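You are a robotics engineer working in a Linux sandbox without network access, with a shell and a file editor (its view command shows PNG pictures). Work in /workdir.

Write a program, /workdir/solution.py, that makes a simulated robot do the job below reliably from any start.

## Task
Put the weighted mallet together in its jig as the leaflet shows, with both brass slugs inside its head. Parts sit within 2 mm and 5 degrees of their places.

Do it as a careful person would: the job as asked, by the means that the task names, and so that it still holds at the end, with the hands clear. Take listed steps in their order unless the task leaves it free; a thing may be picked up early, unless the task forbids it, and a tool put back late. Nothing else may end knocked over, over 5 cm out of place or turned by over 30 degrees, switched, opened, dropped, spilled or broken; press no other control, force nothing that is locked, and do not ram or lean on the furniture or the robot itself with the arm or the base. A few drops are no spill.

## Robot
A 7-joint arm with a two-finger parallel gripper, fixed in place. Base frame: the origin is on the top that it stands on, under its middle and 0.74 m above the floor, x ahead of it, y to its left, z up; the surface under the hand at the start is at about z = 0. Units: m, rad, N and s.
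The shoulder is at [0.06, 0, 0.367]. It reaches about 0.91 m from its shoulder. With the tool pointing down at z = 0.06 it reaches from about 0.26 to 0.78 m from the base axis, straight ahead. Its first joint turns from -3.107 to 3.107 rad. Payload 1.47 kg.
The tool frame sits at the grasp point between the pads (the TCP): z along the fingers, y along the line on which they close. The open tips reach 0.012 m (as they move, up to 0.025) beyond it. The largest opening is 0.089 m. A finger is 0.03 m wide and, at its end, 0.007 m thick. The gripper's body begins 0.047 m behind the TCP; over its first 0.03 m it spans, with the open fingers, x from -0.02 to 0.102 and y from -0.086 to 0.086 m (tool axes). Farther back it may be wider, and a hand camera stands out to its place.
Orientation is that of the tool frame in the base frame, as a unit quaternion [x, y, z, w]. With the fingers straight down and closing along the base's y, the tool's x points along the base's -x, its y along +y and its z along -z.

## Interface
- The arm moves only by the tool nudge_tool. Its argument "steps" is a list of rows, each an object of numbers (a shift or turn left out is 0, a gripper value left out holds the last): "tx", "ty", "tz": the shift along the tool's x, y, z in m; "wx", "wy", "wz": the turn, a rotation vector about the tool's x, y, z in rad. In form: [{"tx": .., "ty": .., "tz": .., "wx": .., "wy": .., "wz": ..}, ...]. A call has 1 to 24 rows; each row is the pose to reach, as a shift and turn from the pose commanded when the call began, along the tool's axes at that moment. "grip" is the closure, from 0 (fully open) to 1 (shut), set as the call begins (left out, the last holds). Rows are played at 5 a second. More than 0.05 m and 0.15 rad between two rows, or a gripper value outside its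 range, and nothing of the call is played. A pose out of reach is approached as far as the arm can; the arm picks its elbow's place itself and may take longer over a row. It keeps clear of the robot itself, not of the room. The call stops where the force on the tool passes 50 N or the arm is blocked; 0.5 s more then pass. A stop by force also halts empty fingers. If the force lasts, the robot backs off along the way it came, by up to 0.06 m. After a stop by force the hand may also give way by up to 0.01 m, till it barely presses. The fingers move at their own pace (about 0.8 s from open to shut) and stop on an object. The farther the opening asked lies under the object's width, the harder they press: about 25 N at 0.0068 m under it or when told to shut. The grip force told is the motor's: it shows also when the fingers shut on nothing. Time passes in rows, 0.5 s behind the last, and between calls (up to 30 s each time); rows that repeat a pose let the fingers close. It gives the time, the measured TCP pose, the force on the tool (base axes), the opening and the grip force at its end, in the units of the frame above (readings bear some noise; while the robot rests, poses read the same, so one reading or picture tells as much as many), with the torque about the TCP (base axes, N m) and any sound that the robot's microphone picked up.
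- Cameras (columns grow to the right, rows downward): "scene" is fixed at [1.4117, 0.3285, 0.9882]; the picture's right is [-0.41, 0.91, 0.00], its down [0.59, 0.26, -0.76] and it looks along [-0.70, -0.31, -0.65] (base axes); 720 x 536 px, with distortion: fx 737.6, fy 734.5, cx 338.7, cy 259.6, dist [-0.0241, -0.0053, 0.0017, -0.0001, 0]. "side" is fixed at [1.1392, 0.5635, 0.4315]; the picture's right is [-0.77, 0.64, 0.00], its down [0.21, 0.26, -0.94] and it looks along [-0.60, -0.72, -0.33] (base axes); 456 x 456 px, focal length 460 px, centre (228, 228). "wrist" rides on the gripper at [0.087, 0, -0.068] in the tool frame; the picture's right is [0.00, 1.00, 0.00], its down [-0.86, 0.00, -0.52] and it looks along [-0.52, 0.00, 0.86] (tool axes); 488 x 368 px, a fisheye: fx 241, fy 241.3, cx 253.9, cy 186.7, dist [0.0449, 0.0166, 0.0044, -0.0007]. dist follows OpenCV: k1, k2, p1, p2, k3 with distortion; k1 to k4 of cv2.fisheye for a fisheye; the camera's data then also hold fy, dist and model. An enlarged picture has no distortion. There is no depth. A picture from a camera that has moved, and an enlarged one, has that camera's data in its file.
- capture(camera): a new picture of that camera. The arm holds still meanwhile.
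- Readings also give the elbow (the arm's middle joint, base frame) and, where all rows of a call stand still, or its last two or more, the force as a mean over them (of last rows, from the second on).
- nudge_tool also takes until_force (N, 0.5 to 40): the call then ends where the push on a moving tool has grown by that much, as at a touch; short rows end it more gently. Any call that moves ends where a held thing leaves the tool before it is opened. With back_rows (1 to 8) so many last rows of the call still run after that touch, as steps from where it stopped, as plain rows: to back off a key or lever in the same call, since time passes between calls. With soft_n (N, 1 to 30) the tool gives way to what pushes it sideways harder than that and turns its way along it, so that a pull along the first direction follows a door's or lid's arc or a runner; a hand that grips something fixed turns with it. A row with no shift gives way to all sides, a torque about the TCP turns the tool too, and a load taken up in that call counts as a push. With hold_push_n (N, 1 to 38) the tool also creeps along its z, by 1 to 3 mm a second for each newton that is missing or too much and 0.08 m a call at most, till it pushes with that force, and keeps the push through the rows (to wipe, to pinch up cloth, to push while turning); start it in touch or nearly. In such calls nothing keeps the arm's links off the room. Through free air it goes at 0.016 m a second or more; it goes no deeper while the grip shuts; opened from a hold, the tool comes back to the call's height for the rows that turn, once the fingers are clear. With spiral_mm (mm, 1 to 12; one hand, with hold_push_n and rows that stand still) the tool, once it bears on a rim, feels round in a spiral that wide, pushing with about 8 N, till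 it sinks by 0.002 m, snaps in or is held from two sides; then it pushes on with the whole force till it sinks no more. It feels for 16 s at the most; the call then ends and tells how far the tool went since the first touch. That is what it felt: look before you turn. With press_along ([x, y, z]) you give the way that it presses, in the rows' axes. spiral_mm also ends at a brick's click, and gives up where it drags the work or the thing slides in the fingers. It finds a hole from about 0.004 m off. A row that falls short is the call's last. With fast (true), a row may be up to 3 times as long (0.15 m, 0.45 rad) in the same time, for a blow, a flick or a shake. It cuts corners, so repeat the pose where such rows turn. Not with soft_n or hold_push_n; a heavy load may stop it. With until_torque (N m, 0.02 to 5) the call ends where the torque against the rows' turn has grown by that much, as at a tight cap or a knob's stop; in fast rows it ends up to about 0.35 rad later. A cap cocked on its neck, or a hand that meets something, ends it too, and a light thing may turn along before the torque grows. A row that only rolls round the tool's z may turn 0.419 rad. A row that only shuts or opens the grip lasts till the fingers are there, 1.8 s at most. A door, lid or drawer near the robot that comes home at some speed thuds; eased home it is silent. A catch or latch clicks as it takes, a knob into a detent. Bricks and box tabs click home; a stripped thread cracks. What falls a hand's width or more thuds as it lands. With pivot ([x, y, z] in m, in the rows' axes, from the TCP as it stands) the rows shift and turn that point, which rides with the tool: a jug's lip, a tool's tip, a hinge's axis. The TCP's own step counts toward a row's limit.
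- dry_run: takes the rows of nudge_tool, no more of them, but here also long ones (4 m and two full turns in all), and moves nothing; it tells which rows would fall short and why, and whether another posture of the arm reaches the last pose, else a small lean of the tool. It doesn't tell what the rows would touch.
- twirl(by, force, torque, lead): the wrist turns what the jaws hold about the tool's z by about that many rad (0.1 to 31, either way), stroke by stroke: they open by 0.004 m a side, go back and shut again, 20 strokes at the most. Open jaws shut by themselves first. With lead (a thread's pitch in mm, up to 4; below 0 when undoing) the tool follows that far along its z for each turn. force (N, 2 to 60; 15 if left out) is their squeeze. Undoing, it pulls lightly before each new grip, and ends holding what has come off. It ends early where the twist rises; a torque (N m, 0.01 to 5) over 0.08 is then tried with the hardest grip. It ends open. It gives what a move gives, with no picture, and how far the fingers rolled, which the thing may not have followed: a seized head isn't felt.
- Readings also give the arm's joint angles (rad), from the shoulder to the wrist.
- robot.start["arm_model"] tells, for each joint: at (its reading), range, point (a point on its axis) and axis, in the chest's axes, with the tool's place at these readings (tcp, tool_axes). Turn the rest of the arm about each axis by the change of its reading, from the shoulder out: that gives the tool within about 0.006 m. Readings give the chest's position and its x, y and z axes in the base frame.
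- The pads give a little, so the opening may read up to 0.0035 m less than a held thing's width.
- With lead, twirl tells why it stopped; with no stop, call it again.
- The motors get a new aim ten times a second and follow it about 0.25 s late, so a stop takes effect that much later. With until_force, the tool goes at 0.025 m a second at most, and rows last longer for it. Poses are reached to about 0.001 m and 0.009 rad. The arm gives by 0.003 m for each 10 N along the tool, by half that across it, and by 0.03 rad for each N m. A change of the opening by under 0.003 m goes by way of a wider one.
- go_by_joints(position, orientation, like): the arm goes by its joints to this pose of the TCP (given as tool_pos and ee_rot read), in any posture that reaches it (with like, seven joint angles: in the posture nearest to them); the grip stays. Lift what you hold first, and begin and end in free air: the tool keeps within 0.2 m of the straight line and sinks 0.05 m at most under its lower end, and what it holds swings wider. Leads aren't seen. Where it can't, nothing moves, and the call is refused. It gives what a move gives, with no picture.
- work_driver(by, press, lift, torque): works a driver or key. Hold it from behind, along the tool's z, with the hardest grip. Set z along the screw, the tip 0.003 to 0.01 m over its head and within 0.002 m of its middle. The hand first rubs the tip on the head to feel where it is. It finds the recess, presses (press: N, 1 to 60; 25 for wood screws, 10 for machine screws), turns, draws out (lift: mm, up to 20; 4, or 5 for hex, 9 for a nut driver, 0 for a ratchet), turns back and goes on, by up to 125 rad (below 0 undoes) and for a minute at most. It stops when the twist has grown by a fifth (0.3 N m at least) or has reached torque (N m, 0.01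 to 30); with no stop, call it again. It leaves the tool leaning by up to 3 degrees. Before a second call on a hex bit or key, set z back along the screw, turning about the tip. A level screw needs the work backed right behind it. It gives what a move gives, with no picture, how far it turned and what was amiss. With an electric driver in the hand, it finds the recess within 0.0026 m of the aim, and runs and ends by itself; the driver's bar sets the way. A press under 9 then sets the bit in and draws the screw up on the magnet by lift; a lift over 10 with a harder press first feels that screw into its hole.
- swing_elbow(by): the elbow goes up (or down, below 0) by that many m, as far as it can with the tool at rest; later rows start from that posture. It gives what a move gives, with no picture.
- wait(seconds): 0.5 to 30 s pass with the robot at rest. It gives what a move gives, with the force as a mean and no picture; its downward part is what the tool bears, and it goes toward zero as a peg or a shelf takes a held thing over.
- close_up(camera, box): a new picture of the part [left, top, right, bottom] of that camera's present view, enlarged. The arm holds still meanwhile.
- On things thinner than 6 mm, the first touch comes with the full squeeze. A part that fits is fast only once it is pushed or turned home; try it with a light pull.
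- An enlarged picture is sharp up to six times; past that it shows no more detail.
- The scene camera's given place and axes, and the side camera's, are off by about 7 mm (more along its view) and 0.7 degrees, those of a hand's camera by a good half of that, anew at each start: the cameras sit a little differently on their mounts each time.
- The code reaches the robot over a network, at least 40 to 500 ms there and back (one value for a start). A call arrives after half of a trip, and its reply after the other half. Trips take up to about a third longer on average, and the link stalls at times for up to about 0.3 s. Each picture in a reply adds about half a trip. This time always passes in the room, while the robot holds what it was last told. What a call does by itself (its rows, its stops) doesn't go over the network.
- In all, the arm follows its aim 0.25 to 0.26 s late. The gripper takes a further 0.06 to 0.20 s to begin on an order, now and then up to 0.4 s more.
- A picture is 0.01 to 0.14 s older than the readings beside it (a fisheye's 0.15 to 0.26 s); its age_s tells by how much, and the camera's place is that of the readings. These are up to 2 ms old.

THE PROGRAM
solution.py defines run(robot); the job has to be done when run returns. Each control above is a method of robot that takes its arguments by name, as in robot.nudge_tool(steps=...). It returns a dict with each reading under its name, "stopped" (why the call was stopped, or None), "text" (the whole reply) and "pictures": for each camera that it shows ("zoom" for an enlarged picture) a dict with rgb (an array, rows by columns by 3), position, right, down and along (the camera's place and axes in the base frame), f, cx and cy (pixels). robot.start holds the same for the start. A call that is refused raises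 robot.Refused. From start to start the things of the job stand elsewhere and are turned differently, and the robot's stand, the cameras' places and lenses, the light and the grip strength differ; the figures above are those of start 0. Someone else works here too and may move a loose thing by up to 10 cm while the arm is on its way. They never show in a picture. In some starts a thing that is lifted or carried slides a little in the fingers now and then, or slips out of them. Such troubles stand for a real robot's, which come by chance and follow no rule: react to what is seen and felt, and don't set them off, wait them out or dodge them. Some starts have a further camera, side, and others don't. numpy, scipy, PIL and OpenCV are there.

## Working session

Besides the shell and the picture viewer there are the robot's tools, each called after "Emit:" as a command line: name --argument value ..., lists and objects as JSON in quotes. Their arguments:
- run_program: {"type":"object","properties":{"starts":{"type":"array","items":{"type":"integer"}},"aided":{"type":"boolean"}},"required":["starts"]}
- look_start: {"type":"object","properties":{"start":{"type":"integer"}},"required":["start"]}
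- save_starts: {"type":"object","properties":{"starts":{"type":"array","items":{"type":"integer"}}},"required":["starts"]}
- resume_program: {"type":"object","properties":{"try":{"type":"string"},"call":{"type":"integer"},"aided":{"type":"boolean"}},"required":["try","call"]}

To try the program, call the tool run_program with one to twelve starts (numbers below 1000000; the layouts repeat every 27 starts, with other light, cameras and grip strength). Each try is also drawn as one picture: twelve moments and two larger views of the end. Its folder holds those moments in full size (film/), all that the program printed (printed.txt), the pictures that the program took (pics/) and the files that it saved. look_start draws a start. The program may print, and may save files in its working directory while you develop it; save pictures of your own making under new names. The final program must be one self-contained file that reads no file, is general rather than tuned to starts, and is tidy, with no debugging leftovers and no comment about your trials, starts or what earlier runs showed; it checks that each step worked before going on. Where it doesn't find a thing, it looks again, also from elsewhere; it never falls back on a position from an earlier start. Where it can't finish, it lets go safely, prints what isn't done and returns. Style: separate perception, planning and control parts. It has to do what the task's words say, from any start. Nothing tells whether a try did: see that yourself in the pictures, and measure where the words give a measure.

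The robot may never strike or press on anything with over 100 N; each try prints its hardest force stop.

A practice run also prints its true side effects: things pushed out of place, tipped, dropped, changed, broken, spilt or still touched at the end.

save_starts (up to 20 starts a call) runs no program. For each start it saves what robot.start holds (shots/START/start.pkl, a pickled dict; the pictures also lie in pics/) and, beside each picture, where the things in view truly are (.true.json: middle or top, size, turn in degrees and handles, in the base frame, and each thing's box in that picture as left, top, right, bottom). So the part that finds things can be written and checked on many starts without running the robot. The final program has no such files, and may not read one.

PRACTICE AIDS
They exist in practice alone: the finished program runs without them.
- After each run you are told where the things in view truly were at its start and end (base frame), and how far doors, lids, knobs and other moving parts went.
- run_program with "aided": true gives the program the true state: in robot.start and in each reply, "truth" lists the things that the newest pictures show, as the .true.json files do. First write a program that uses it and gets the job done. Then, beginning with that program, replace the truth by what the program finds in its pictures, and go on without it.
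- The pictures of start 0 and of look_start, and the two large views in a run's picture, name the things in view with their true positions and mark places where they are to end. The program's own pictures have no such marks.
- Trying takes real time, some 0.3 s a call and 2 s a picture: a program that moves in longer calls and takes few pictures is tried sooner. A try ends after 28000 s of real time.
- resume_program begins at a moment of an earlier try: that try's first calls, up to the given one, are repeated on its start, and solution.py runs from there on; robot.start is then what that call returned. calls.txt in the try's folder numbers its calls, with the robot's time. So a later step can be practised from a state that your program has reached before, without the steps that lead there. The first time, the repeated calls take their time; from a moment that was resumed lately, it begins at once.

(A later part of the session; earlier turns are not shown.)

```bash
cd /workdir && ls && wc -l src/*.py && cat src/a_geometry.py src/b_models.py
```

```text
all_src.py
colors.py
dev.py
exphead.py
geo.py
lay.py
measure.py
mont.py
pics
runs
shots
solution.py
src
start0
t_find.py
v
  128 src/a_geometry.py
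  193 src/b_models.py
  265 src/c_vision.py
  207 src/d_finding.py
  793 total
"""Puts the weighted mallet together in its jig, in the order of the leaflet:
lower cheek, four dowels, two cores, two brass slugs, handle, upper cheek.

The file has five parts: geometry and the models of the things, perception,
planning, control, and the job that joins them. Poses are 4 x 4 matrices in the
base frame; units are m, rad and N.
"""
import itertools
from dataclasses import dataclass, field

import cv2
import numpy as np
from scipy import ndimage
from scipy.optimize import least_squares
from scipy.spatial.transform import Rotation

# =============================================================================
# Geometry
# =============================================================================

X, Y, Z = np.eye(3)
DEG = np.pi / 180


class Trouble(Exception):
    """A step did not work out."""


def unit(v):
    v = np.asarray(v, float)
    return v / np.maximum(np.linalg.norm(v, axis=-1, keepdims=True), 1e-12)


def turn(vector):
    """The rotation matrix of a rotation vector."""
    return Rotation.from_rotvec(vector).as_matrix()


def turn_of(matrix):
    """The rotation vector of a rotation matrix."""
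    return Rotation.from_matrix(matrix).as_rotvec()


def pose_of(position=(0, 0, 0), rotation=np.eye(3)):
    pose = np.eye(4)
    pose[:3, :3], pose[:3, 3] = rotation, position
    return pose


def flat_pose(x, y, z, yaw=0.0):
    return pose_of((x, y, z), turn(Z * yaw))


def inverse(pose):
    return pose_of(-pose[:3, :3].T @ pose[:3, 3], pose[:3, :3].T)


def moved(pose, points):
    return np.asarray(points) @ pose[:3, :3].T + pose[:3, 3]


def shifted(pose, by):
    return pose_of(pose[:3, 3] + by, pose[:3, :3])


def nudged(pose, twist):
    """The pose shifted and turned about its own origin, along the outer axes."""
    return pose_of(pose[:3, 3] + twist[:3], turn(twist[3:]) @ pose[:3, :3])


def twist_to(start, end):
    """The twist that nudges start to end."""
    return np.r_[end[:3, 3] - start[:3, 3], turn_of(end[:3, :3] @ start[:3, :3].T)]


def gap(a, b):
    """Distance and angle between two poses."""
    twist = twist_to(a, b)
    return np.linalg.norm(twist[:3]), np.linalg.norm(twist[3:])


def yaw_of(pose):
    return np.arctan2(pose[1, 0], pose[0, 0])


def grid(*ranges):
    """All combinations of the given values, one to a row."""
    return np.array(list(itertools.product(*ranges)), float)


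@dataclass
class Box:
    """A box; with a rounding, the space within that distance of it."""
    pose: np.ndarray
    half: np.ndarray
    rounding: float = 0.0

    @staticmethod
    def between(low, high, rounding=0.0):
        low, high = np.array(low, float), np.array(high, float)
        return Box(pose_of((low + high) / 2), np.abs(high - low) / 2, rounding)

    def at(self, pose):
        return Box(pose @ self.pose, self.half, self.rounding)

    def grown(self, by):
        return Box(self.pose, self.half, self.rounding + by)

    def corners(self):
        return moved(self.pose, grid(*[(-1, 1)] * 3) * (self.half + self.rounding))

    def distance(self, points):
        """Signed distance of the points from the box."""
        over = np.abs((points - self.pose[:3, 3]) @ self.pose[:3, :3]) - self.half
        outside = np.maximum(over, 0)
        return (np.sqrt(np.einsum('...i,...i', outside, outside)) - self.rounding
                + np.minimum(np.maximum(np.maximum(over[..., 0], over[..., 1]), over[..., 2]), 0))

    def hides(self, eye, points):
        """Which points lie behind the box, seen from the eye."""
        local = inverse(self.pose)
        eye = moved(local, eye)
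        way = moved(local, points) - eye
        way[np.abs(way) < 1e-9] = 1e-9
        half = self.half + self.rounding
        a, b = (-half - eye) / way, (half - eye) / way
        enter, leave = np.minimum(a, b).max(1), np.maximum(a, b).min(1)
        return (enter < leave) & (enter > 0) & (enter < 1 - 0.002 / np.linalg.norm(way, axis=1))
# =============================================================================
# Models of the things
# =============================================================================

HALF_TURNS = [np.eye(3)] + [turn(axis * np.pi) for axis in (X, Y, Z)]
ROD_TURNS = [flip @ turn(Z * angle) for flip in HALF_TURNS[:2] for angle in np.arange(24) * 15 * DEG]
COUNTERSINK = 0.001


def circle(radius, level, count=24):
    angles = np.arange(count) * 2 * np.pi / count
    return np.column_stack([radius * np.cos(angles), radius * np.sin(angles), np.full(count, level)])


def block(low, high):
    return Box.between(low, high).corners()


def rod(radius, length, bevel):
    return np.vstack([circle(r, side * z) for side in (-1, 1)
                      for r, z in ((radius, length / 2 - bevel), (radius - bevel, length / 2))])


def bar(stations, height=0.024, bevel=0.0015):
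    """A piece with bevelled edges whose half widths are given at stations along x."""
    ends = {stations[0][0]: bevel, stations[-1][0]: -bevel}
    return [point for x, half in stations for a in (-1, 1) for b in (-1, 1)
            for point in ((x, a * half, b * (height / 2 - bevel)),
                          (x + ends.get(x, 0), a * (half - bevel), b * height / 2))]


def post(x, y, radius, low, high):
    """A box that is rounded into an upright rod."""
    return Box.between((x, y, low + radius / 2), (x, y, high - radius / 2), radius)


class Shape:
    """A thing made of convex pieces, with round holes through it along its z.

    turns are the rotations that leave it looking the same; lies are the ways, other than
    upright, in which it can come to rest.
    """

    def __init__(self, name, colour, pieces, holes=(), boxes=None, turns=(np.eye(3),), lies=()):
        self.name, self.colour = name, colour
        self.turns = [pose_of(rotation=rotation) for rotation in turns]
        self.rests = [np.eye(3)] + [turn(axis * np.pi / 2) for axis in lies]
        self.is_round = len(turns) > 4
        groups = [np.asarray(piece, float) for piece in pieces]
        low, high = np.vstack(groups).min(0), np.vstack(groups).max(0)
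        self.size = high - low
        self.boxes = boxes or [Box.between(group.min(0), group.max(0)) for group in groups]
        sides = []
        for x, y, radius in holes:
            for side, level in ((1, high[2] - COUNTERSINK), (-1, low[2] + COUNTERSINK)):
                groups.append(circle(radius, level)[::side] + (x, y, 0))
                sides.append(side)
        self.corners = np.vstack(groups)
        indices = np.split(np.arange(len(self.corners)), np.cumsum([len(group) for group in groups])[:-1])
        self.pieces = indices[:len(pieces)]
        self.rims = list(zip(indices[len(pieces):], sides))

    def boxes_at(self, pose):
        return [box.at(pose) for box in self.boxes]

    def lowest(self, pose):
        return moved(pose, self.corners)[:, 2].min()

    def nearest_turn(self, pose, wanted):
        """The pose among those that look like this one which is turned least from the wanted one."""
        if self.is_round:
            axis = pose[:3, 2] * (1 if pose[:3, 2] @ wanted[:3, 2] >= 0 else -1)
            swing = Rotation.align_vectors([axis], [wanted[:3, 2]])[0].as_matrix()
            return pose_of(pose[:3, 3], swing @ wanted[:3, :3])
        return min((pose @ same for same in self.turns), key=lambda option: gap(option, wanted)[1])


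# The jig's frame lies on the bench under the middle of the head, with x along the handle.
JIG_TOP = 0.012
HOLE_X, HOLE_Y = 0.0185, 0.0385
NECK_TO_MIDDLE = 0.1023
RACK_SLOTS = [pose_of((x, 0, 0.022)) for x in (-0.063, -0.021, 0.021, 0.063)]


def _stops():
    profile = [(0, 0.0117), (0.0097, 0.0117), (0.0097, 0.0201), (0.002, 0.0201), (0, 0.0175)]
    for a, b in grid((-1, 1), (-1, 1)):
        yield [(a * (0.0287 + u), b * y, z) for u, z in profile for y in (0.0452, 0.0729)]
        yield [(a * x, b * (0.0632 + u), z) for u, z in profile for x in (0.0127, 0.0287)]


STOPS = Shape('jig', 'blue', [*_stops(), block((0.2253, -0.029, JIG_TOP), (0.2493, 0.029, 0.029))])
JIG_PLATE = Shape('jig plate', 'grey', [block((-0.0545, -0.0845, 0), (0.2645, 0.0845, JIG_TOP))])
RACK = Shape('rack', 'grey', [block((-0.085, -0.022, -0.011), (0.085, 0.022, 0.011))], turns=HALF_TURNS[::3])
CHEEK = Shape('cheek', 'walnut', [block((-0.028, -0.0625, -0.008), (0.028, 0.0625, 0.008))],
              [(a * HOLE_X, b * HOLE_Y, 0.0053) for a in (-1, 1) for b in (-1, 1)], turns=HALF_TURNS, lies=[Y])
CORE = Shape('core', 'red', [block((-0.028, -0.024, -0.012), (0.028, 0.024, 0.012))],
             [(-HOLE_X, 0, 0.0053), (HOLE_X, 0, 0.0053), (0, 0, 0.0094)], turns=HALF_TURNS, lies=[X, Y])
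DOWEL = Shape('dowel', 'maple', [rod(0.005, 0.056, 0.0013)], boxes=[post(0, 0, 0.005, -0.027, 0.027)],
              turns=ROD_TURNS, lies=[Y])
SLUG = Shape('slug', 'brass', [rod(0.0089, 0.023, 0.001)], boxes=[post(0, 0, 0.009, -0.009, 0.009)],
             turns=ROD_TURNS, lies=[Y])
HANDLE = Shape('handle', 'maple',
               [bar([(-0.1435, 0.016), (-0.1405, 0.019), (-0.132, 0.019)]),
                bar([(-0.134, 0.0139), (-0.0707, 0.0139)]),
                bar([(-0.0727, 0.019), (-0.0618, 0.019), (-0.0273, 0.0134)]),
                bar([(-0.0293, 0.0134), (0.05, 0.0139)]),
                bar([(0.048, 0.0139), (0.1234, 0.0174), (0.1385, 0.016), (0.1435, 0.011)])],
               turns=HALF_TURNS[:2], lies=[X])
PART_COUNTS = {CHEEK: 2, DOWEL: 4, CORE: 2, SLUG: 2, HANDLE: 1}

# The leaflet is a board that leans back on a foot, facing its frame's -y.
BOARD_POSE = pose_of((0, -0.0945, 0.001), turn(X * 60 * DEG))
BOARD = Box.between((-0.21, 0, -0.002), (0.21, 0.304, 0.002)).at(BOARD_POSE)
LEAFLET = Shape('leaflet', 'grey', [BOARD.corners()],
                boxes=[BOARD, Box.between((-0.21, -0.0965, 0), (0.21, 0.0965, 0.004)),
                       Box.between((-0.17, 0, 0), (0.17, 0.09, 0.16))])
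WALL = Box.between((-2, 0, -0.1), (2, 0.3, 2))

# The robot's own stand: plate, pedestal, pole and the column of the arm.
SHOULDER = np.array([0.06, 0, 0.367])
STAND = [Box.between((-0.135, -0.135, 0.065), (0.135, 0.21, 0.1)),
         Box.between((-0.075, -0.075, 0), (0.075, 0.075, 0.02), 0.035),
         post(-0.1, 0.17, 0.045, 0.1, 0.13), post(-0.1, 0.17, 0.03, 0.1, 1.5),
         post(0.06, 0, 0.063, 0.1, 0.42)]

# The hand, in the tool's frame.
CAMERA_MOUNT = pose_of((0.0866, 0, -0.0673), np.column_stack([Y, unit((-0.8557, 0, -0.5175)),
                                                              unit((-0.5175, 0, 0.8557))]))
FULL_OPENING = 0.089
PAD_HALF_WIDTH, PAD_LENGTH, PAD_THICKNESS = 0.015, 0.037, 0.007


def tip_reach(opening):
    """How far the finger tips reach beyond the TCP; they swing on links 55 mm long."""
    return np.sqrt(0.055 ** 2 - (opening / 2 - 0.009) ** 2) - 0.03


def hand_blinds(opening):
    """Boxes round what the hand hides from its own camera."""
    half, tip = opening / 2, tip_reach(opening)
    boxes = [Box.between((-0.025, -0.09, -0.15), (0.021, 0.09, -0.046))]
    for side in (-1, 1):
        boxes += [Box.between((-0.016, side * (half - 0.0006), -0.05), (0.016, side * (half + 0.008), tip + 0.001)),
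                  Box.between((-0.01, side * half, -0.05), (0.01, side * (half + 0.015), tip - 0.008)),
                  Box.between((-0.015, side * half * 0.6, -0.05), (0.015, side * (half + 0.035), tip - 0.04))]
    return boxes


@dataclass(eq=False)
class Thing:
    shape: Shape
    pose: np.ndarray
    doubt: float = 0.0      # how far off the pose may be

    @property
    def position(self):
        return self.pose[:3, 3]

    def boxes(self):
        return self.shape.boxes_at(self.pose)


class World:
    """Where everything is, as far as is known."""

    def __init__(self):
        self.jig = self.leaflet = self.wall = None
        self.rack = None
        self.loose = []
        self.built = []

    def fixtures(self):
        return STOPS.boxes_at(self.jig) + JIG_PLATE.boxes_at(self.jig) if self.jig is not None else []

    def backdrop(self):
        boxes = LEAFLET.boxes_at(self.leaflet) if self.leaflet is not None else []
        return boxes + ([WALL.at(self.wall)] if self.wall is not None else [])

    def things(self, but=()):
        return [thing for thing in self.loose + self.built + [self.rack] if thing and thing not in but]

    def blinds(self, but=()):
        """What may hide something from a camera."""
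        return STAND + self.backdrop() + self.fixtures() + [box for thing in self.things(but) for box in thing.boxes()]

    def missing(self, shape):
        return PART_COUNTS[shape] - sum(thing.shape is shape for thing in self.loose + self.built)

    def floor_under(self, point):
        """The level of the bench, or of the jig's plate, at this point."""
        on_jig = self.jig is not None and JIG_PLATE.boxes_at(self.jig)[0].distance(np.r_[point[:2], 0.005]) < 0
        return JIG_TOP if on_jig else 0.0
```

```bash
cd /workdir && cat src/c_vision.py src/d_finding.py
```

```text
# =============================================================================
# Perception: pictures, and fitting the outline of a model to them
# =============================================================================

# Colours as log(R/G) and log(B/G), taken relative to the green of the bench.
COLOURS = {'bench': (0.0, 0.0), 'grey': (0.10, 0.06), 'maple': (0.21, -0.18), 'brass': (0.25, -0.52),
           'walnut': (0.35, -0.11), 'red': (0.68, -0.16), 'blue': (-0.33, 0.36)}


def chroma(rgb):
    log = np.log(np.asarray(rgb, np.float32) + 4)
    return np.stack([log[..., 0] - log[..., 1], log[..., 2] - log[..., 1]], -1)


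def tint_distance(tint, colour):
    """How far the tints are from a colour; one that is only deeper than the colour counts as near."""
    own = np.array(COLOURS[colour], np.float32)
    if colour in ('red', 'blue', 'brass'):
        tint = tint / np.maximum(tint @ own / (own @ own), 1)[..., None]
    return np.hypot(tint[..., 0] - own[0], tint[..., 1] - own[1])


def likeness(tint, colour):
    """From 0 to 1: how much nearer these tints are to one colour than to the others."""
    own = tint_distance(tint, colour)
    other = np.minimum.reduce([tint_distance(tint, name) for name in COLOURS if name != colour])
    return np.clip(0.5 + (other - own) / (other + own + 1e-6), 0, 1)


class View:
    """A picture with its camera."""

    def __init__(self, picture, correction=np.eye(4), bench_tint=None, blinds=(), doubt=0.025):
        self.doubt = doubt      # how far off a place on the bench may be seen
        self.rgb = np.asarray(picture['rgb'], np.float32)
        self.height, self.width = self.rgb.shape[:2]
        axes = np.column_stack([picture['right'], picture['down'], picture['along']])
        self.given_pose = pose_of(picture['position'], Rotation.from_matrix(axes).as_matrix())
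        self.pose = self.given_pose @ correction
        self.focal = np.array([picture['f'], picture.get('fy', picture['f'])], float)
        self.centre = np.array([picture['cx'], picture['cy']], float)
        self.model, self.dist = picture.get('model'), np.array(picture.get('dist', ()), float)
        self.blinds = list(blinds)
        self.smooth = cv2.GaussianBlur(self.rgb, (0, 0), 0.7)
        self.bench_tint = self._bench_tint() if bench_tint is None else bench_tint
        self.tint = chroma(self.smooth) - self.bench_tint
        self._masks = {}

    @property
    def eye(self):
        return self.pose[:3, 3]

    def _bench_tint(self):
        """The tint of the bench: the commonest one near that of the greenest pixels."""
        tint = chroma(self.smooth[::3, ::3]).reshape(-1, 2)
        tint = tint[(self.smooth[::3, ::3, 1].ravel() > 45) & (np.abs(tint).max(1) < 0.3)]
        green = -(2 * tint[:, 0] + tint[:, 1])
        middle = np.median(tint[green >= np.percentile(green, 85)], 0)
        for _ in range(6):
            middle = np.median(tint[np.linalg.norm(tint - middle, axis=1) < 0.06], 0)
        return middle

    def mask(self, colour):
        """For each pixel, from 0 to 1, how much it looks like the colour."""
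        if colour not in self._masks:
            light = self.smooth.mean(2)
            if colour == 'paper':
                bench = np.median(light[self.mask('bench') > 0.7])
                mask = (tint_distance(self.tint, 'grey') < 0.11) * np.clip(2.5 * (light / bench - 1.15), 0, 1)
            else:
                mask = likeness(self.tint, colour) * (light > 14)
            self._masks[colour] = mask.astype(np.float32)
        return self._masks[colour]

    def pixels(self, local):
        """Pixels of points that are given in the camera's frame."""
        if self.model == 'fisheye':
            radius = np.maximum(np.hypot(local[:, 0], local[:, 1]), 1e-9)
            angle = np.arctan2(radius, local[:, 2])
            bent = angle * np.polyval(np.r_[self.dist[::-1], 1], np.minimum(angle, 1.5) ** 2)
            plane = local[:, :2] * (bent / radius)[:, None]
        else:
            plane = local[:, :2] / np.maximum(local[:, 2:], 1e-4)
            if len(self.dist):
                k1, k2, p1, p2, k3 = self.dist
                x, y = plane.T
                r2 = np.minimum(x * x + y * y, 1.5)
                radial = 1 + r2 * (k1 + r2 * (k2 + r2 * k3))
                plane = np.column_stack([x * radial + 2 * p1 * x * y + p2 * (r2 + 2 * x * x),
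                                         y * radial + p1 * (r2 + 2 * y * y) + 2 * p2 * x * y])
        return plane * self.focal + self.centre

    def project(self, points):
        return self.pixels(moved(inverse(self.pose), np.atleast_2d(points)))

    def rays(self, pixels):
        plane = ((np.atleast_2d(pixels) - self.centre) / self.focal).reshape(-1, 1, 2).astype(float)
        if self.model == 'fisheye':
            plane = cv2.fisheye.undistortPoints(plane, np.eye(3), self.dist)
        elif len(self.dist):
            plane = cv2.undistortPoints(plane, np.eye(3), self.dist)
        return unit(np.c_[plane.reshape(-1, 2), np.ones(len(plane))]) @ self.pose[:3, :3].T

    def on_level(self, pixels, height):
        """Where the pixels' rays meet a level plane."""
        rays = self.rays(pixels)
        return self.eye + rays * ((height - self.eye[2]) / np.minimum(rays[:, 2], -1e-3))[:, None]

    def shows(self, points, blinds=(), border=2):
        """Which points are in the picture and behind nothing known."""
        points = np.atleast_2d(points)
        u, v = self.project(points).T
        seen = (u > border) & (v > border) & (u < self.width - 1 - border) & (v < self.height - 1 - border)
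        seen &= unit(points - self.eye) @ self.pose[:3, 2] > 0.45
        for box in itertools.chain(self.blinds, blinds):
            seen &= ~box.hides(self.eye, points)
        return seen

    @staticmethod
    def sample(image, pixels):
        """The image's values at a two-dimensional array of pixels."""
        pixels = pixels.astype(np.float32)
        return cv2.remap(image, pixels[..., 0], pixels[..., 1], cv2.INTER_LINEAR, borderMode=cv2.BORDER_REPLICATE)

    def looks(self, points, colour):
        """From 0 to 1, how much the picture has the colour at each point."""
        u, v = np.round(self.project(points)).astype(int).T
        return self.mask(colour)[np.clip(v, 0, self.height - 1), np.clip(u, 0, self.width - 1)]

    def silhouette(self, pieces):
        """The pixels that convex pieces cover, each given by its corners."""
        image = np.zeros((self.height, self.width), np.uint8)
        for corners in pieces:
            hull = cv2.convexHull(np.clip(self.project(corners), -3000, 3000).astype(np.float32))
            cv2.fillConvexPoly(image, np.round(hull * 8).astype(np.int32), 1, shift=3)
        return image > 0


@dataclass
class Outline:
    """Points on the edges of a model that a view should show."""
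    points: np.ndarray      # in the model's frame
    pixels: np.ndarray
    normals: np.ndarray     # in the picture, pointing off the material
    is_rim: np.ndarray
    links: np.ndarray       # the two corners that each point lies between, and how far along


def _walk(ring, pixels, spacing):
    """Even steps round a closed ring of corners: rows of (corner, next corner, share of the way)."""
    following = np.roll(ring, -1)
    lengths = np.minimum(np.linalg.norm(pixels[following] - pixels[ring], axis=1), 2000)
    ends = np.cumsum(lengths)
    count = max(int(ends[-1] / spacing), 12)
    along = (np.arange(count) + 0.5) * ends[-1] / count
    edge = np.minimum(np.searchsorted(ends, along), len(ring) - 1)
    return np.column_stack([ring[edge], following[edge], 1 - (ends[edge] - along) / np.maximum(lengths[edge], 1e-9)])


def _depth_inside(polygon, points):
    """How deep points lie in a convex polygon that runs counterclockwise."""
    edges = unit(np.roll(polygon, -1, 0) - polygon)
    offset = points[:, None] - polygon
    return (edges[:, 0] * offset[..., 1] - edges[:, 1] * offset[..., 0]).min(1)


def outline_of(shape, pose, view, blinds=(), spacing=6.0):
    to_camera = inverse(view.pose) @ pose
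    corners = moved(to_camera, shape.corners)
    flat = corners[:, :2] / np.maximum(corners[:, 2:], 0.004) * view.focal[0]
    rings = [piece[cv2.convexHull(flat[piece].astype(np.float32), returnPoints=False).ravel()]
             for piece in shape.pieces]
    eye = inverse(to_camera)[:3, 3]
    rims = [rim for rim, side in shape.rims if unit(eye - shape.corners[rim].mean(0))[2] * side > 0.25]
    walks = [_walk(ring, flat, spacing) for ring in rings] + [_walk(rim, flat, spacing * 0.6) for rim in rims]
    owner = np.concatenate([np.full(len(walk), k) for k, walk in enumerate(walks)])
    links = np.vstack(walks)
    first, second = links[:, 0].astype(int), links[:, 1].astype(int)
    depth = np.maximum(corners[:, 2], 0.004)
    links[:, 2] = links[:, 2] * depth[first] / (links[:, 2] * depth[first] + (1 - links[:, 2]) * depth[second])
    way = shape.corners[second] - shape.corners[first]
    points = shape.corners[first] + way * links[:, 2:]
    local = moved(to_camera, points)
    pixels = view.pixels(local)
    tangents = unit(view.pixels(moved(to_camera, points + 1e-4 * unit(way))) - pixels)
    normals = np.column_stack([tangents[:, 1], -tangents[:, 0]])
    is_rim = owner >= len(rings)
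    keep = view.shows(moved(pose, points), blinds, border=4)
    beside = local[:, :2] / np.maximum(local[:, 2:], 0.004) * view.focal[0] + 1.5 * normals
    for k, ring in enumerate(rings):
        if len(rings) > 1 and len(ring) > 2:
            keep &= (owner == k) | is_rim | (_depth_inside(flat[ring], beside) < -1)
    return Outline(points[keep], pixels[keep], normals[keep], is_rim[keep], links[keep])


def find_edges(view, outline, colour, reach):
    """How far along its normal each outline point's edge lies, and whether there is one."""
    side = 3
    offsets = np.arange(-reach - side - 1, reach + side + 1.5)
    pixels = outline.pixels[:, None] + offsets[:, None] * outline.normals[:, None]
    rgb = view.sample(view.smooth, pixels)
    tint = view.sample(view.tint, pixels)
    own, away = np.sqrt(likeness(tint, colour)), tint_distance(tint, colour)
    slope = np.linalg.norm(np.gradient(rgb, axis=1), axis=2)
    light = rgb.sum(2) + 20
    inner, outer, middle = slice(0, -2 * side), slice(2 * side, None), slice(side, -side)
    darker = 2.5 * (1 - light[:, outer] / light[:, inner])
    unlike = 1.6 * (away[:, outer] - away[:, inner]) / (away[:, outer] + away[:, inner] + 0.08)
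    change = own[:, inner] * np.clip(np.where(outline.is_rim[:, None], darker, unlike), 0, 1)
    slope, offsets = slope[:, middle], offsets[middle]
    score = change * np.sqrt(slope) * np.exp(-0.5 * (offsets / (reach + 1)) ** 2)
    rows = np.arange(len(score))
    best = np.clip(score.argmax(1), 1, len(offsets) - 2)
    found = change[rows, best] > 0.3
    best = np.clip(best - 1 + slope[rows[:, None], best[:, None] + [-1, 0, 1]].argmax(1), 1, len(offsets) - 2)
    before, at, after = slope[rows[:, None], best[:, None] + [-1, 0, 1]].T
    fine = np.clip(0.5 * (before - after) / np.minimum(before - 2 * at + after, -1e-6), -0.5, 0.5)
    return offsets[best] + fine, found


@dataclass
class Fit:
    pose: np.ndarray
    support: float = 0.0        # the share of the outline at which the picture has a matching edge
    count: int = 0              # the number of outline points that were in view
    information: np.ndarray = field(default_factory=lambda: np.zeros((6, 6)))


def fit_outline(shape, guess, views, spread, axes=np.eye(3), blinds=(), reach=0.006):
    """The pose at which the shape's outline lies on the edges in the views.

    spread tells how far the pose may be from the guess, as shifts along and turns about the
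    given axes; reach is how far from the guessed outline the first search for edges goes.
    """
    both = np.kron(np.eye(2), axes)
    prior = both @ np.diag(1 / np.square(spread)) @ both.T
    fit = Fit(guess)
    for share in (1, 1, 0.6, 0.4, 0.25, 0.12, 0, 0):
        rows, misses, scales, sizes, count = [], [], [], [], 0
        for view in views:
            outline = outline_of(shape, fit.pose, view, blinds)
            count += len(outline.points)
            if not len(outline.points):
                continue
            per_metre = view.focal[0] / np.linalg.norm(fit.pose[:3, 3] - view.eye)
            window = int(np.clip(share * reach * per_metre, 2, 70))
            offsets, found = find_edges(view, outline, shape.colour, window)
            points = moved(fit.pose, outline.points[found])
            pull = np.column_stack([((view.project(points + 1e-5 * axis) - outline.pixels[found])
                                     * outline.normals[found]).sum(1) / 1e-5 for axis in np.eye(3)])
            rows.append(np.c_[pull, np.cross(points - fit.pose[:3, 3], pull)])
            misses.append(offsets[found])
            scales.append(np.full(found.sum(), max(0.3 * window, 0.8)))
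            sizes.append(np.full(found.sum(), 0.6 * np.sqrt(max(found.sum() / 25, 1))))
        if sum(map(len, misses)) < 6:
            return Fit(guess, 0.0, count)
        rows, misses, scales, sizes = np.vstack(rows), *map(np.concatenate, (misses, scales, sizes))
        step, weights = np.zeros(6), 1 / (1 + (misses / scales / 3) ** 2)
        for _ in range(5):
            weighted = rows.T * weights / sizes ** 2
            step = np.linalg.solve(weighted @ rows + prior, weighted @ misses - prior @ twist_to(guess, fit.pose))
            weights = 1 / (1 + ((misses - rows @ step) / scales) ** 2) ** 1.5
        support = np.sum(np.abs(misses - rows @ step) < 1.5) / count
        fit = Fit(nudged(fit.pose, step), support, count, weighted @ rows)
    return fit
# =============================================================================
# Perception: finding the things
# =============================================================================

ON_LEVEL = np.array([1, 1, 1e-3, 1e-3, 1e-3, 1])     # frees a resting thing to slide and to turn only
FARTHEST = 0.93                                      # nothing beyond this distance from the shoulder belongs to the job


def search_level(views, marks, cell, yaws, blinds=(), around=SHOULDER, radius=FARTHEST):
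    """The flat pose at which marked points best show their colours, and its score from -1 to 1.

    marks are rows of (points on one level, colour, weight); a weight below 0 asks for another colour.
    """
    size = max(np.linalg.norm(points[:, :2], axis=1).max() for points, _, _ in marks)
    half = int(size / cell) + 2
    steps = np.arange(-int(radius / cell) - half, int(radius / cell) + half + 1) * cell
    xs, ys = np.meshgrid(around[0] + steps, around[1] + steps)
    evidence = []
    for points, colour, _ in marks:
        places = np.column_stack([xs.ravel(), ys.ravel(), np.full(xs.size, points[0, 2])])
        votes, voters = np.zeros(xs.size), np.full(xs.size, 0.2)
        for view in views:
            seen = np.flatnonzero(view.shows(places))
            seen = seen[view.shows(places[seen], blinds)]
            if len(seen):
                votes[seen] += 2 * view.looks(places[seen], colour) - 1
                voters[seen] += 1
        evidence.append((votes / voters).reshape(xs.shape).astype(np.float32))
    too_far = np.hypot(xs - around[0], ys - around[1]) > radius
    best = (-1.0, None)
    for yaw in yaws:
        score = np.zeros(xs.shape, np.float32)
        for (points, _, weight), layer in zip(marks, evidence):
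            kernel = np.zeros((2 * half + 1, 2 * half + 1), np.float32)
            u, v = np.round(moved(flat_pose(0, 0, 0, yaw), points)[:, :2] / cell).astype(int).T + half
            np.add.at(kernel, (v, u), weight / len(points))
            score += cv2.filter2D(layer, -1, kernel)
        score[too_far] = -np.inf
        top = np.unravel_index(score.argmax(), score.shape)
        if score[top] > best[0]:
            best = (score[top], flat_pose(xs[top], ys[top], 0, yaw))
    return best[1], best[0] / sum(abs(weight) for _, _, weight in marks)


def frame_points(x0, x1, y0, y1, level, step):
    """Points along the four sides of a rectangle."""
    xs, ys = (np.linspace(a, b, int((b - a) / step) + 2) for a, b in ((x0, x1), (y0, y1)))
    return np.vstack([grid(xs, (y0, y1), [level]), grid((x0, x1), ys, [level])])


def find_jig(view):
    """The jig's pose and a score, from the pattern of its blue stops on the grey plate."""
    count, _, sizes, centres = cv2.connectedComponentsWithStats((view.mask('blue') > 0.6).astype(np.uint8))
    largest = [k for k in np.argsort(-sizes[:, 4]) if k and sizes[k, 4] > 12][:25]
    if len(largest) < 2:
        return None, 0.0
    blobs = view.on_level(centres[largest], 0.018)[:, :2]
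    pattern = np.vstack([grid((-0.029, 0.029), (-0.0625, 0.0625)), [(0.237, 0)]])
    blue = np.array([box.pose[:3, 3] + Z * box.half[2] for box in STOPS.boxes + STOPS.boxes[-1:] * 3])
    grey = grid(np.linspace(0.06, 0.2, 5), (-0.06, 0, 0.06), [JIG_TOP])
    bench = frame_points(-0.08, 0.29, -0.11, 0.11, 0, 0.05)
    best = (None, 0.0)
    for a, b in itertools.permutations(blobs, 2):
        for p, q in itertools.combinations(pattern, 2):
            if abs(np.linalg.norm(b - a) - np.linalg.norm(q - p)) < 0.015:
                pose = flat_pose(0, 0, 0, np.arctan2(*(b - a)[::-1]) - np.arctan2(*(q - p)[::-1]))
                pose[:2, 3] = (a + b) / 2 - pose[:2, :2] @ (p + q) / 2
                score = np.prod([np.mean(view.looks(moved(pose, points), colour) * view.shows(moved(pose, points)))
                                 for points, colour in ((blue, 'blue'), (grey, 'grey'), (bench, 'bench'))])
                if score > best[1] and np.linalg.norm(pose[:2, 3] - SHOULDER[:2]) < FARTHEST:
                    best = (pose, score)
    if best[0] is None:
        return best
    fit = fit_outline(STOPS, best[0], [view], 0.02 * ON_LEVEL * (1, 1, 1, 1, 1, 5), reach=0.008)
    return fit.pose, best[1] * fit.support


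def find_leaflet(views, jig):
    """The leaflet's pose and a score: a white, leaning board with bench before it."""
    marks = []
    for up in (0.01, 0.1, 0.2, 0.29):
        marks.append((moved(BOARD_POSE, grid(np.linspace(-0.195, 0.195, 14), [up], [0])), 'paper', 1))
        marks.append((moved(BOARD_POSE, grid((-0.235, 0.235), [up], [0])), 'paper', -0.5))
    marks.append((moved(BOARD_POSE, grid(np.linspace(-0.19, 0.19, 14), [0.335], [0])), 'paper', -1))
    marks.append((grid(np.linspace(-0.19, 0.19, 14), [-0.12], [0]), 'bench', 2))
    pose, score = search_level(views, marks, 0.0125, np.arange(0, 360, 5) * DEG, STAND, jig[:3, 3], 0.6)
    best = min(view.doubt for view in views)
    for group in (views, [view for view in views if view.doubt <= best]):
        fit = fit_outline(LEAFLET, pose, group, 0.02 * ON_LEVEL * (1, 1, 1, 1, 1, 4), blinds=STAND, reach=0.015)
        if fit.count > 30 and fit.support > 0.2:
            pose = fit.pose
    return pose, score


def find_wall(views, leaflet):
    """The foot of the wall behind the leaflet, where the bench ends."""
    along = np.r_[np.linspace(-0.6, -0.24, 13), np.linspace(0.24, 0.6, 13)]
    blinds = STAND + LEAFLET.boxes_at(leaflet)

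    def contrast(pose):
        total = 0.0
        for across, sign in (((-0.06, -0.04, -0.025), 1), ((0.005, 0.03, 0.06), -1)):
            points = moved(pose, grid(along, across, [0]))
            total += sign * sum(np.sum((2 * view.looks(points, 'bench') - 1) * view.shows(points, blinds))
                                for view in views)
        return total

    return max((leaflet @ flat_pose(0, back, 0, yaw * DEG) for back in np.arange(0.1, 0.26, 0.015)
                for yaw in range(-15, 16, 3)), key=contrast)


def find_rack(view, world):
    """The rack, from a grey block of its size on the bench, or None."""
    mask = (view.mask('grey') > 0.6) & (view.smooth.mean(2) > 0.55 * np.median(view.smooth))
    mask |= cv2.dilate(mask.astype(np.uint8), np.ones((5, 5), np.uint8)).astype(bool) & (view.mask('maple') > 0.6)
    found = match_blobs(view, RACK, mask, world, [RACK.rests[0]], least=0.6)
    return max(found, key=lambda pair: pair[1])[0] if found else None


def find_parts(view, shape, world, toppled=False):
    """The loose parts of one shape that the view shows. Dowels stand in the rack unless toppled."""
    found = []
    if shape is DOWEL and world.rack:
        for slot in RACK_SLOTS:
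            pose = world.rack.pose @ slot
            axis = moved(pose, grid([0], [0], np.linspace(0.002, 0.026, 7)))
            if view.doubt < 0.01 and view.shows(axis, STAND).all() and np.mean(view.looks(axis, 'maple')) > 0.6:
                found.append(Thing(DOWEL, pose, max(view.doubt, world.rack.doubt)))
    rests = shape.rests[(shape is DOWEL) * (not toppled):] if toppled or shape is not DOWEL else []
    if rests:
        matches = match_blobs(view, shape, view.mask(shape.colour) > 0.55, world, rests if toppled else rests[:1])
        found += [thing for thing, _ in matches
                  if all(np.linalg.norm(thing.position - other.position) > 0.03 for other in found)]
    return found


def overlap(view, shape, pose, blob, blinds):
    """Shared area over joint area of a blob and a shape's silhouette, leaving out what is hidden."""
    drawn = view.silhouette([moved(pose, shape.corners[piece]) for piece in shape.pieces])
    extra = np.argwhere(drawn & ~blob)[:, ::-1]
    missed = len(extra)
    if missed and blinds is not None:
        some = extra[::max(missed // 200, 1)]
        missed *= np.mean(view.shows(view.on_level(some, pose[2, 3]), blinds, border=-1))
    return np.count_nonzero(drawn & blob) / (np.count_nonzero(blob) + missed)


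def match_blobs(view, shape, mask, world, rests, least=0.66):
    """Pairs of a thing and its score, for the blobs of the mask that have the shape's form."""
    blinds = STAND + world.backdrop()
    mask = cv2.morphologyEx(mask.astype(np.uint8), cv2.MORPH_OPEN, np.ones((2, 2), np.uint8))
    if shape is RACK and world.jig is not None:
        plate = JIG_PLATE.boxes_at(world.jig)[0].grown(0.003)
        mask[view.silhouette([plate.corners()]) & (view.doubt < 0.01)] = 0
    count, labels, sizes, centres = cv2.connectedComponentsWithStats(mask, connectivity=4)
    found = []
    for k in np.flatnonzero(sizes[1:, 4] > 15) + 1:
        place = view.on_level(centres[k], 0.015)[0]
        distance = np.linalg.norm(place - view.eye)
        area = sizes[k, 4] * (distance / view.focal[0]) ** 2
        faces = np.prod(shape.size) / shape.size
        if (not 0.25 * faces.min() < area < 1.6 * np.linalg.norm(faces) or not view.shows(place, blinds)[0]
                or np.linalg.norm(place[:2] - SHOULDER[:2]) > FARTHEST):
            continue
        blob = ndimage.binary_fill_holes(labels == k)
        if any(np.count_nonzero(view.silhouette([box.corners() for box in thing.boxes()]) & blob) > 0.3 * sizes[k, 4]
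               for thing in world.built if thing.shape.colour == shape.colour):
            continue
        pose, score = max((_match_blob(view, shape, rest, blob, world, blinds) for rest in rests),
                          key=lambda match: match[1])
        if score > least and _stands_free(view, shape, pose, world):
            found.append((Thing(shape, pose, view.doubt + distance / view.focal[0]), score))
    return found


def _match_blob(view, shape, rest, blob, world, blinds):
    """The best pose of the shape, resting in one way, for a blob, and how well it matches."""
    pixels = np.argwhere(blob)[:, ::-1]
    half_height = -shape.lowest(pose_of(rotation=rest))
    level = half_height + world.floor_under(view.on_level(pixels.mean(0), half_height)[0])
    points = view.on_level(pixels[::max(len(pixels) // 400, 1)], level)[:, :2].astype(np.float32)
    middle, _, angle = cv2.minAreaRect(points)
    if shape.is_round and rest[2, 2] > 0.5:
        yaws = [0]
    else:
        yaws = angle + np.arange(0, 360 if shape is HANDLE else 180, 90 if shape.size.max() > 0.1 else 15)
    poses = [flat_pose(*middle, level, yaw * DEG) @ pose_of(rotation=rest) for yaw in yaws]
    poses.sort(key=lambda pose: -overlap(view, shape, pose, blob, None))
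    best = (poses[0], overlap(view, shape, poses[0], blob, blinds))
    if best[1] < 0.35 or len(pixels) < 150:
        return best
    options = []
    for pose in poses[:1] if len(poses) < 3 else [poses[0], nudged(poses[0], np.r_[0, 0, 0, Z * np.pi / 2])
                                                  if shape is CORE else poses[1]]:
        fit = fit_outline(shape, pose, [view], 0.02 * ON_LEVEL * (1, 1, 1, 1, 1, 15), blinds=blinds, reach=0.008)
        options.append((fit.pose, overlap(view, shape, fit.pose, blob, blinds) + 0.2 * (fit.support - 0.7)))
    return max(options, key=lambda option: option[1])


def _stands_free(view, shape, pose, world):
    """Whether there is bench or jig round the shape, as there is round a part of this job."""
    corners = moved(pose, shape.corners)
    reach = np.ptp(corners[:, :2], axis=0).max() / 2 + 0.03
    ring = circle(reach, 0) + np.r_[pose[:2, 3], 0]
    ring = ring[view.shows(ring, STAND + world.backdrop())]
    on_jig = np.array([world.floor_under(point) > 0 for point in ring])
    return len(ring) > 5 and np.mean((view.looks(ring, 'bench') > 0.5) | on_jig) > 0.4
```

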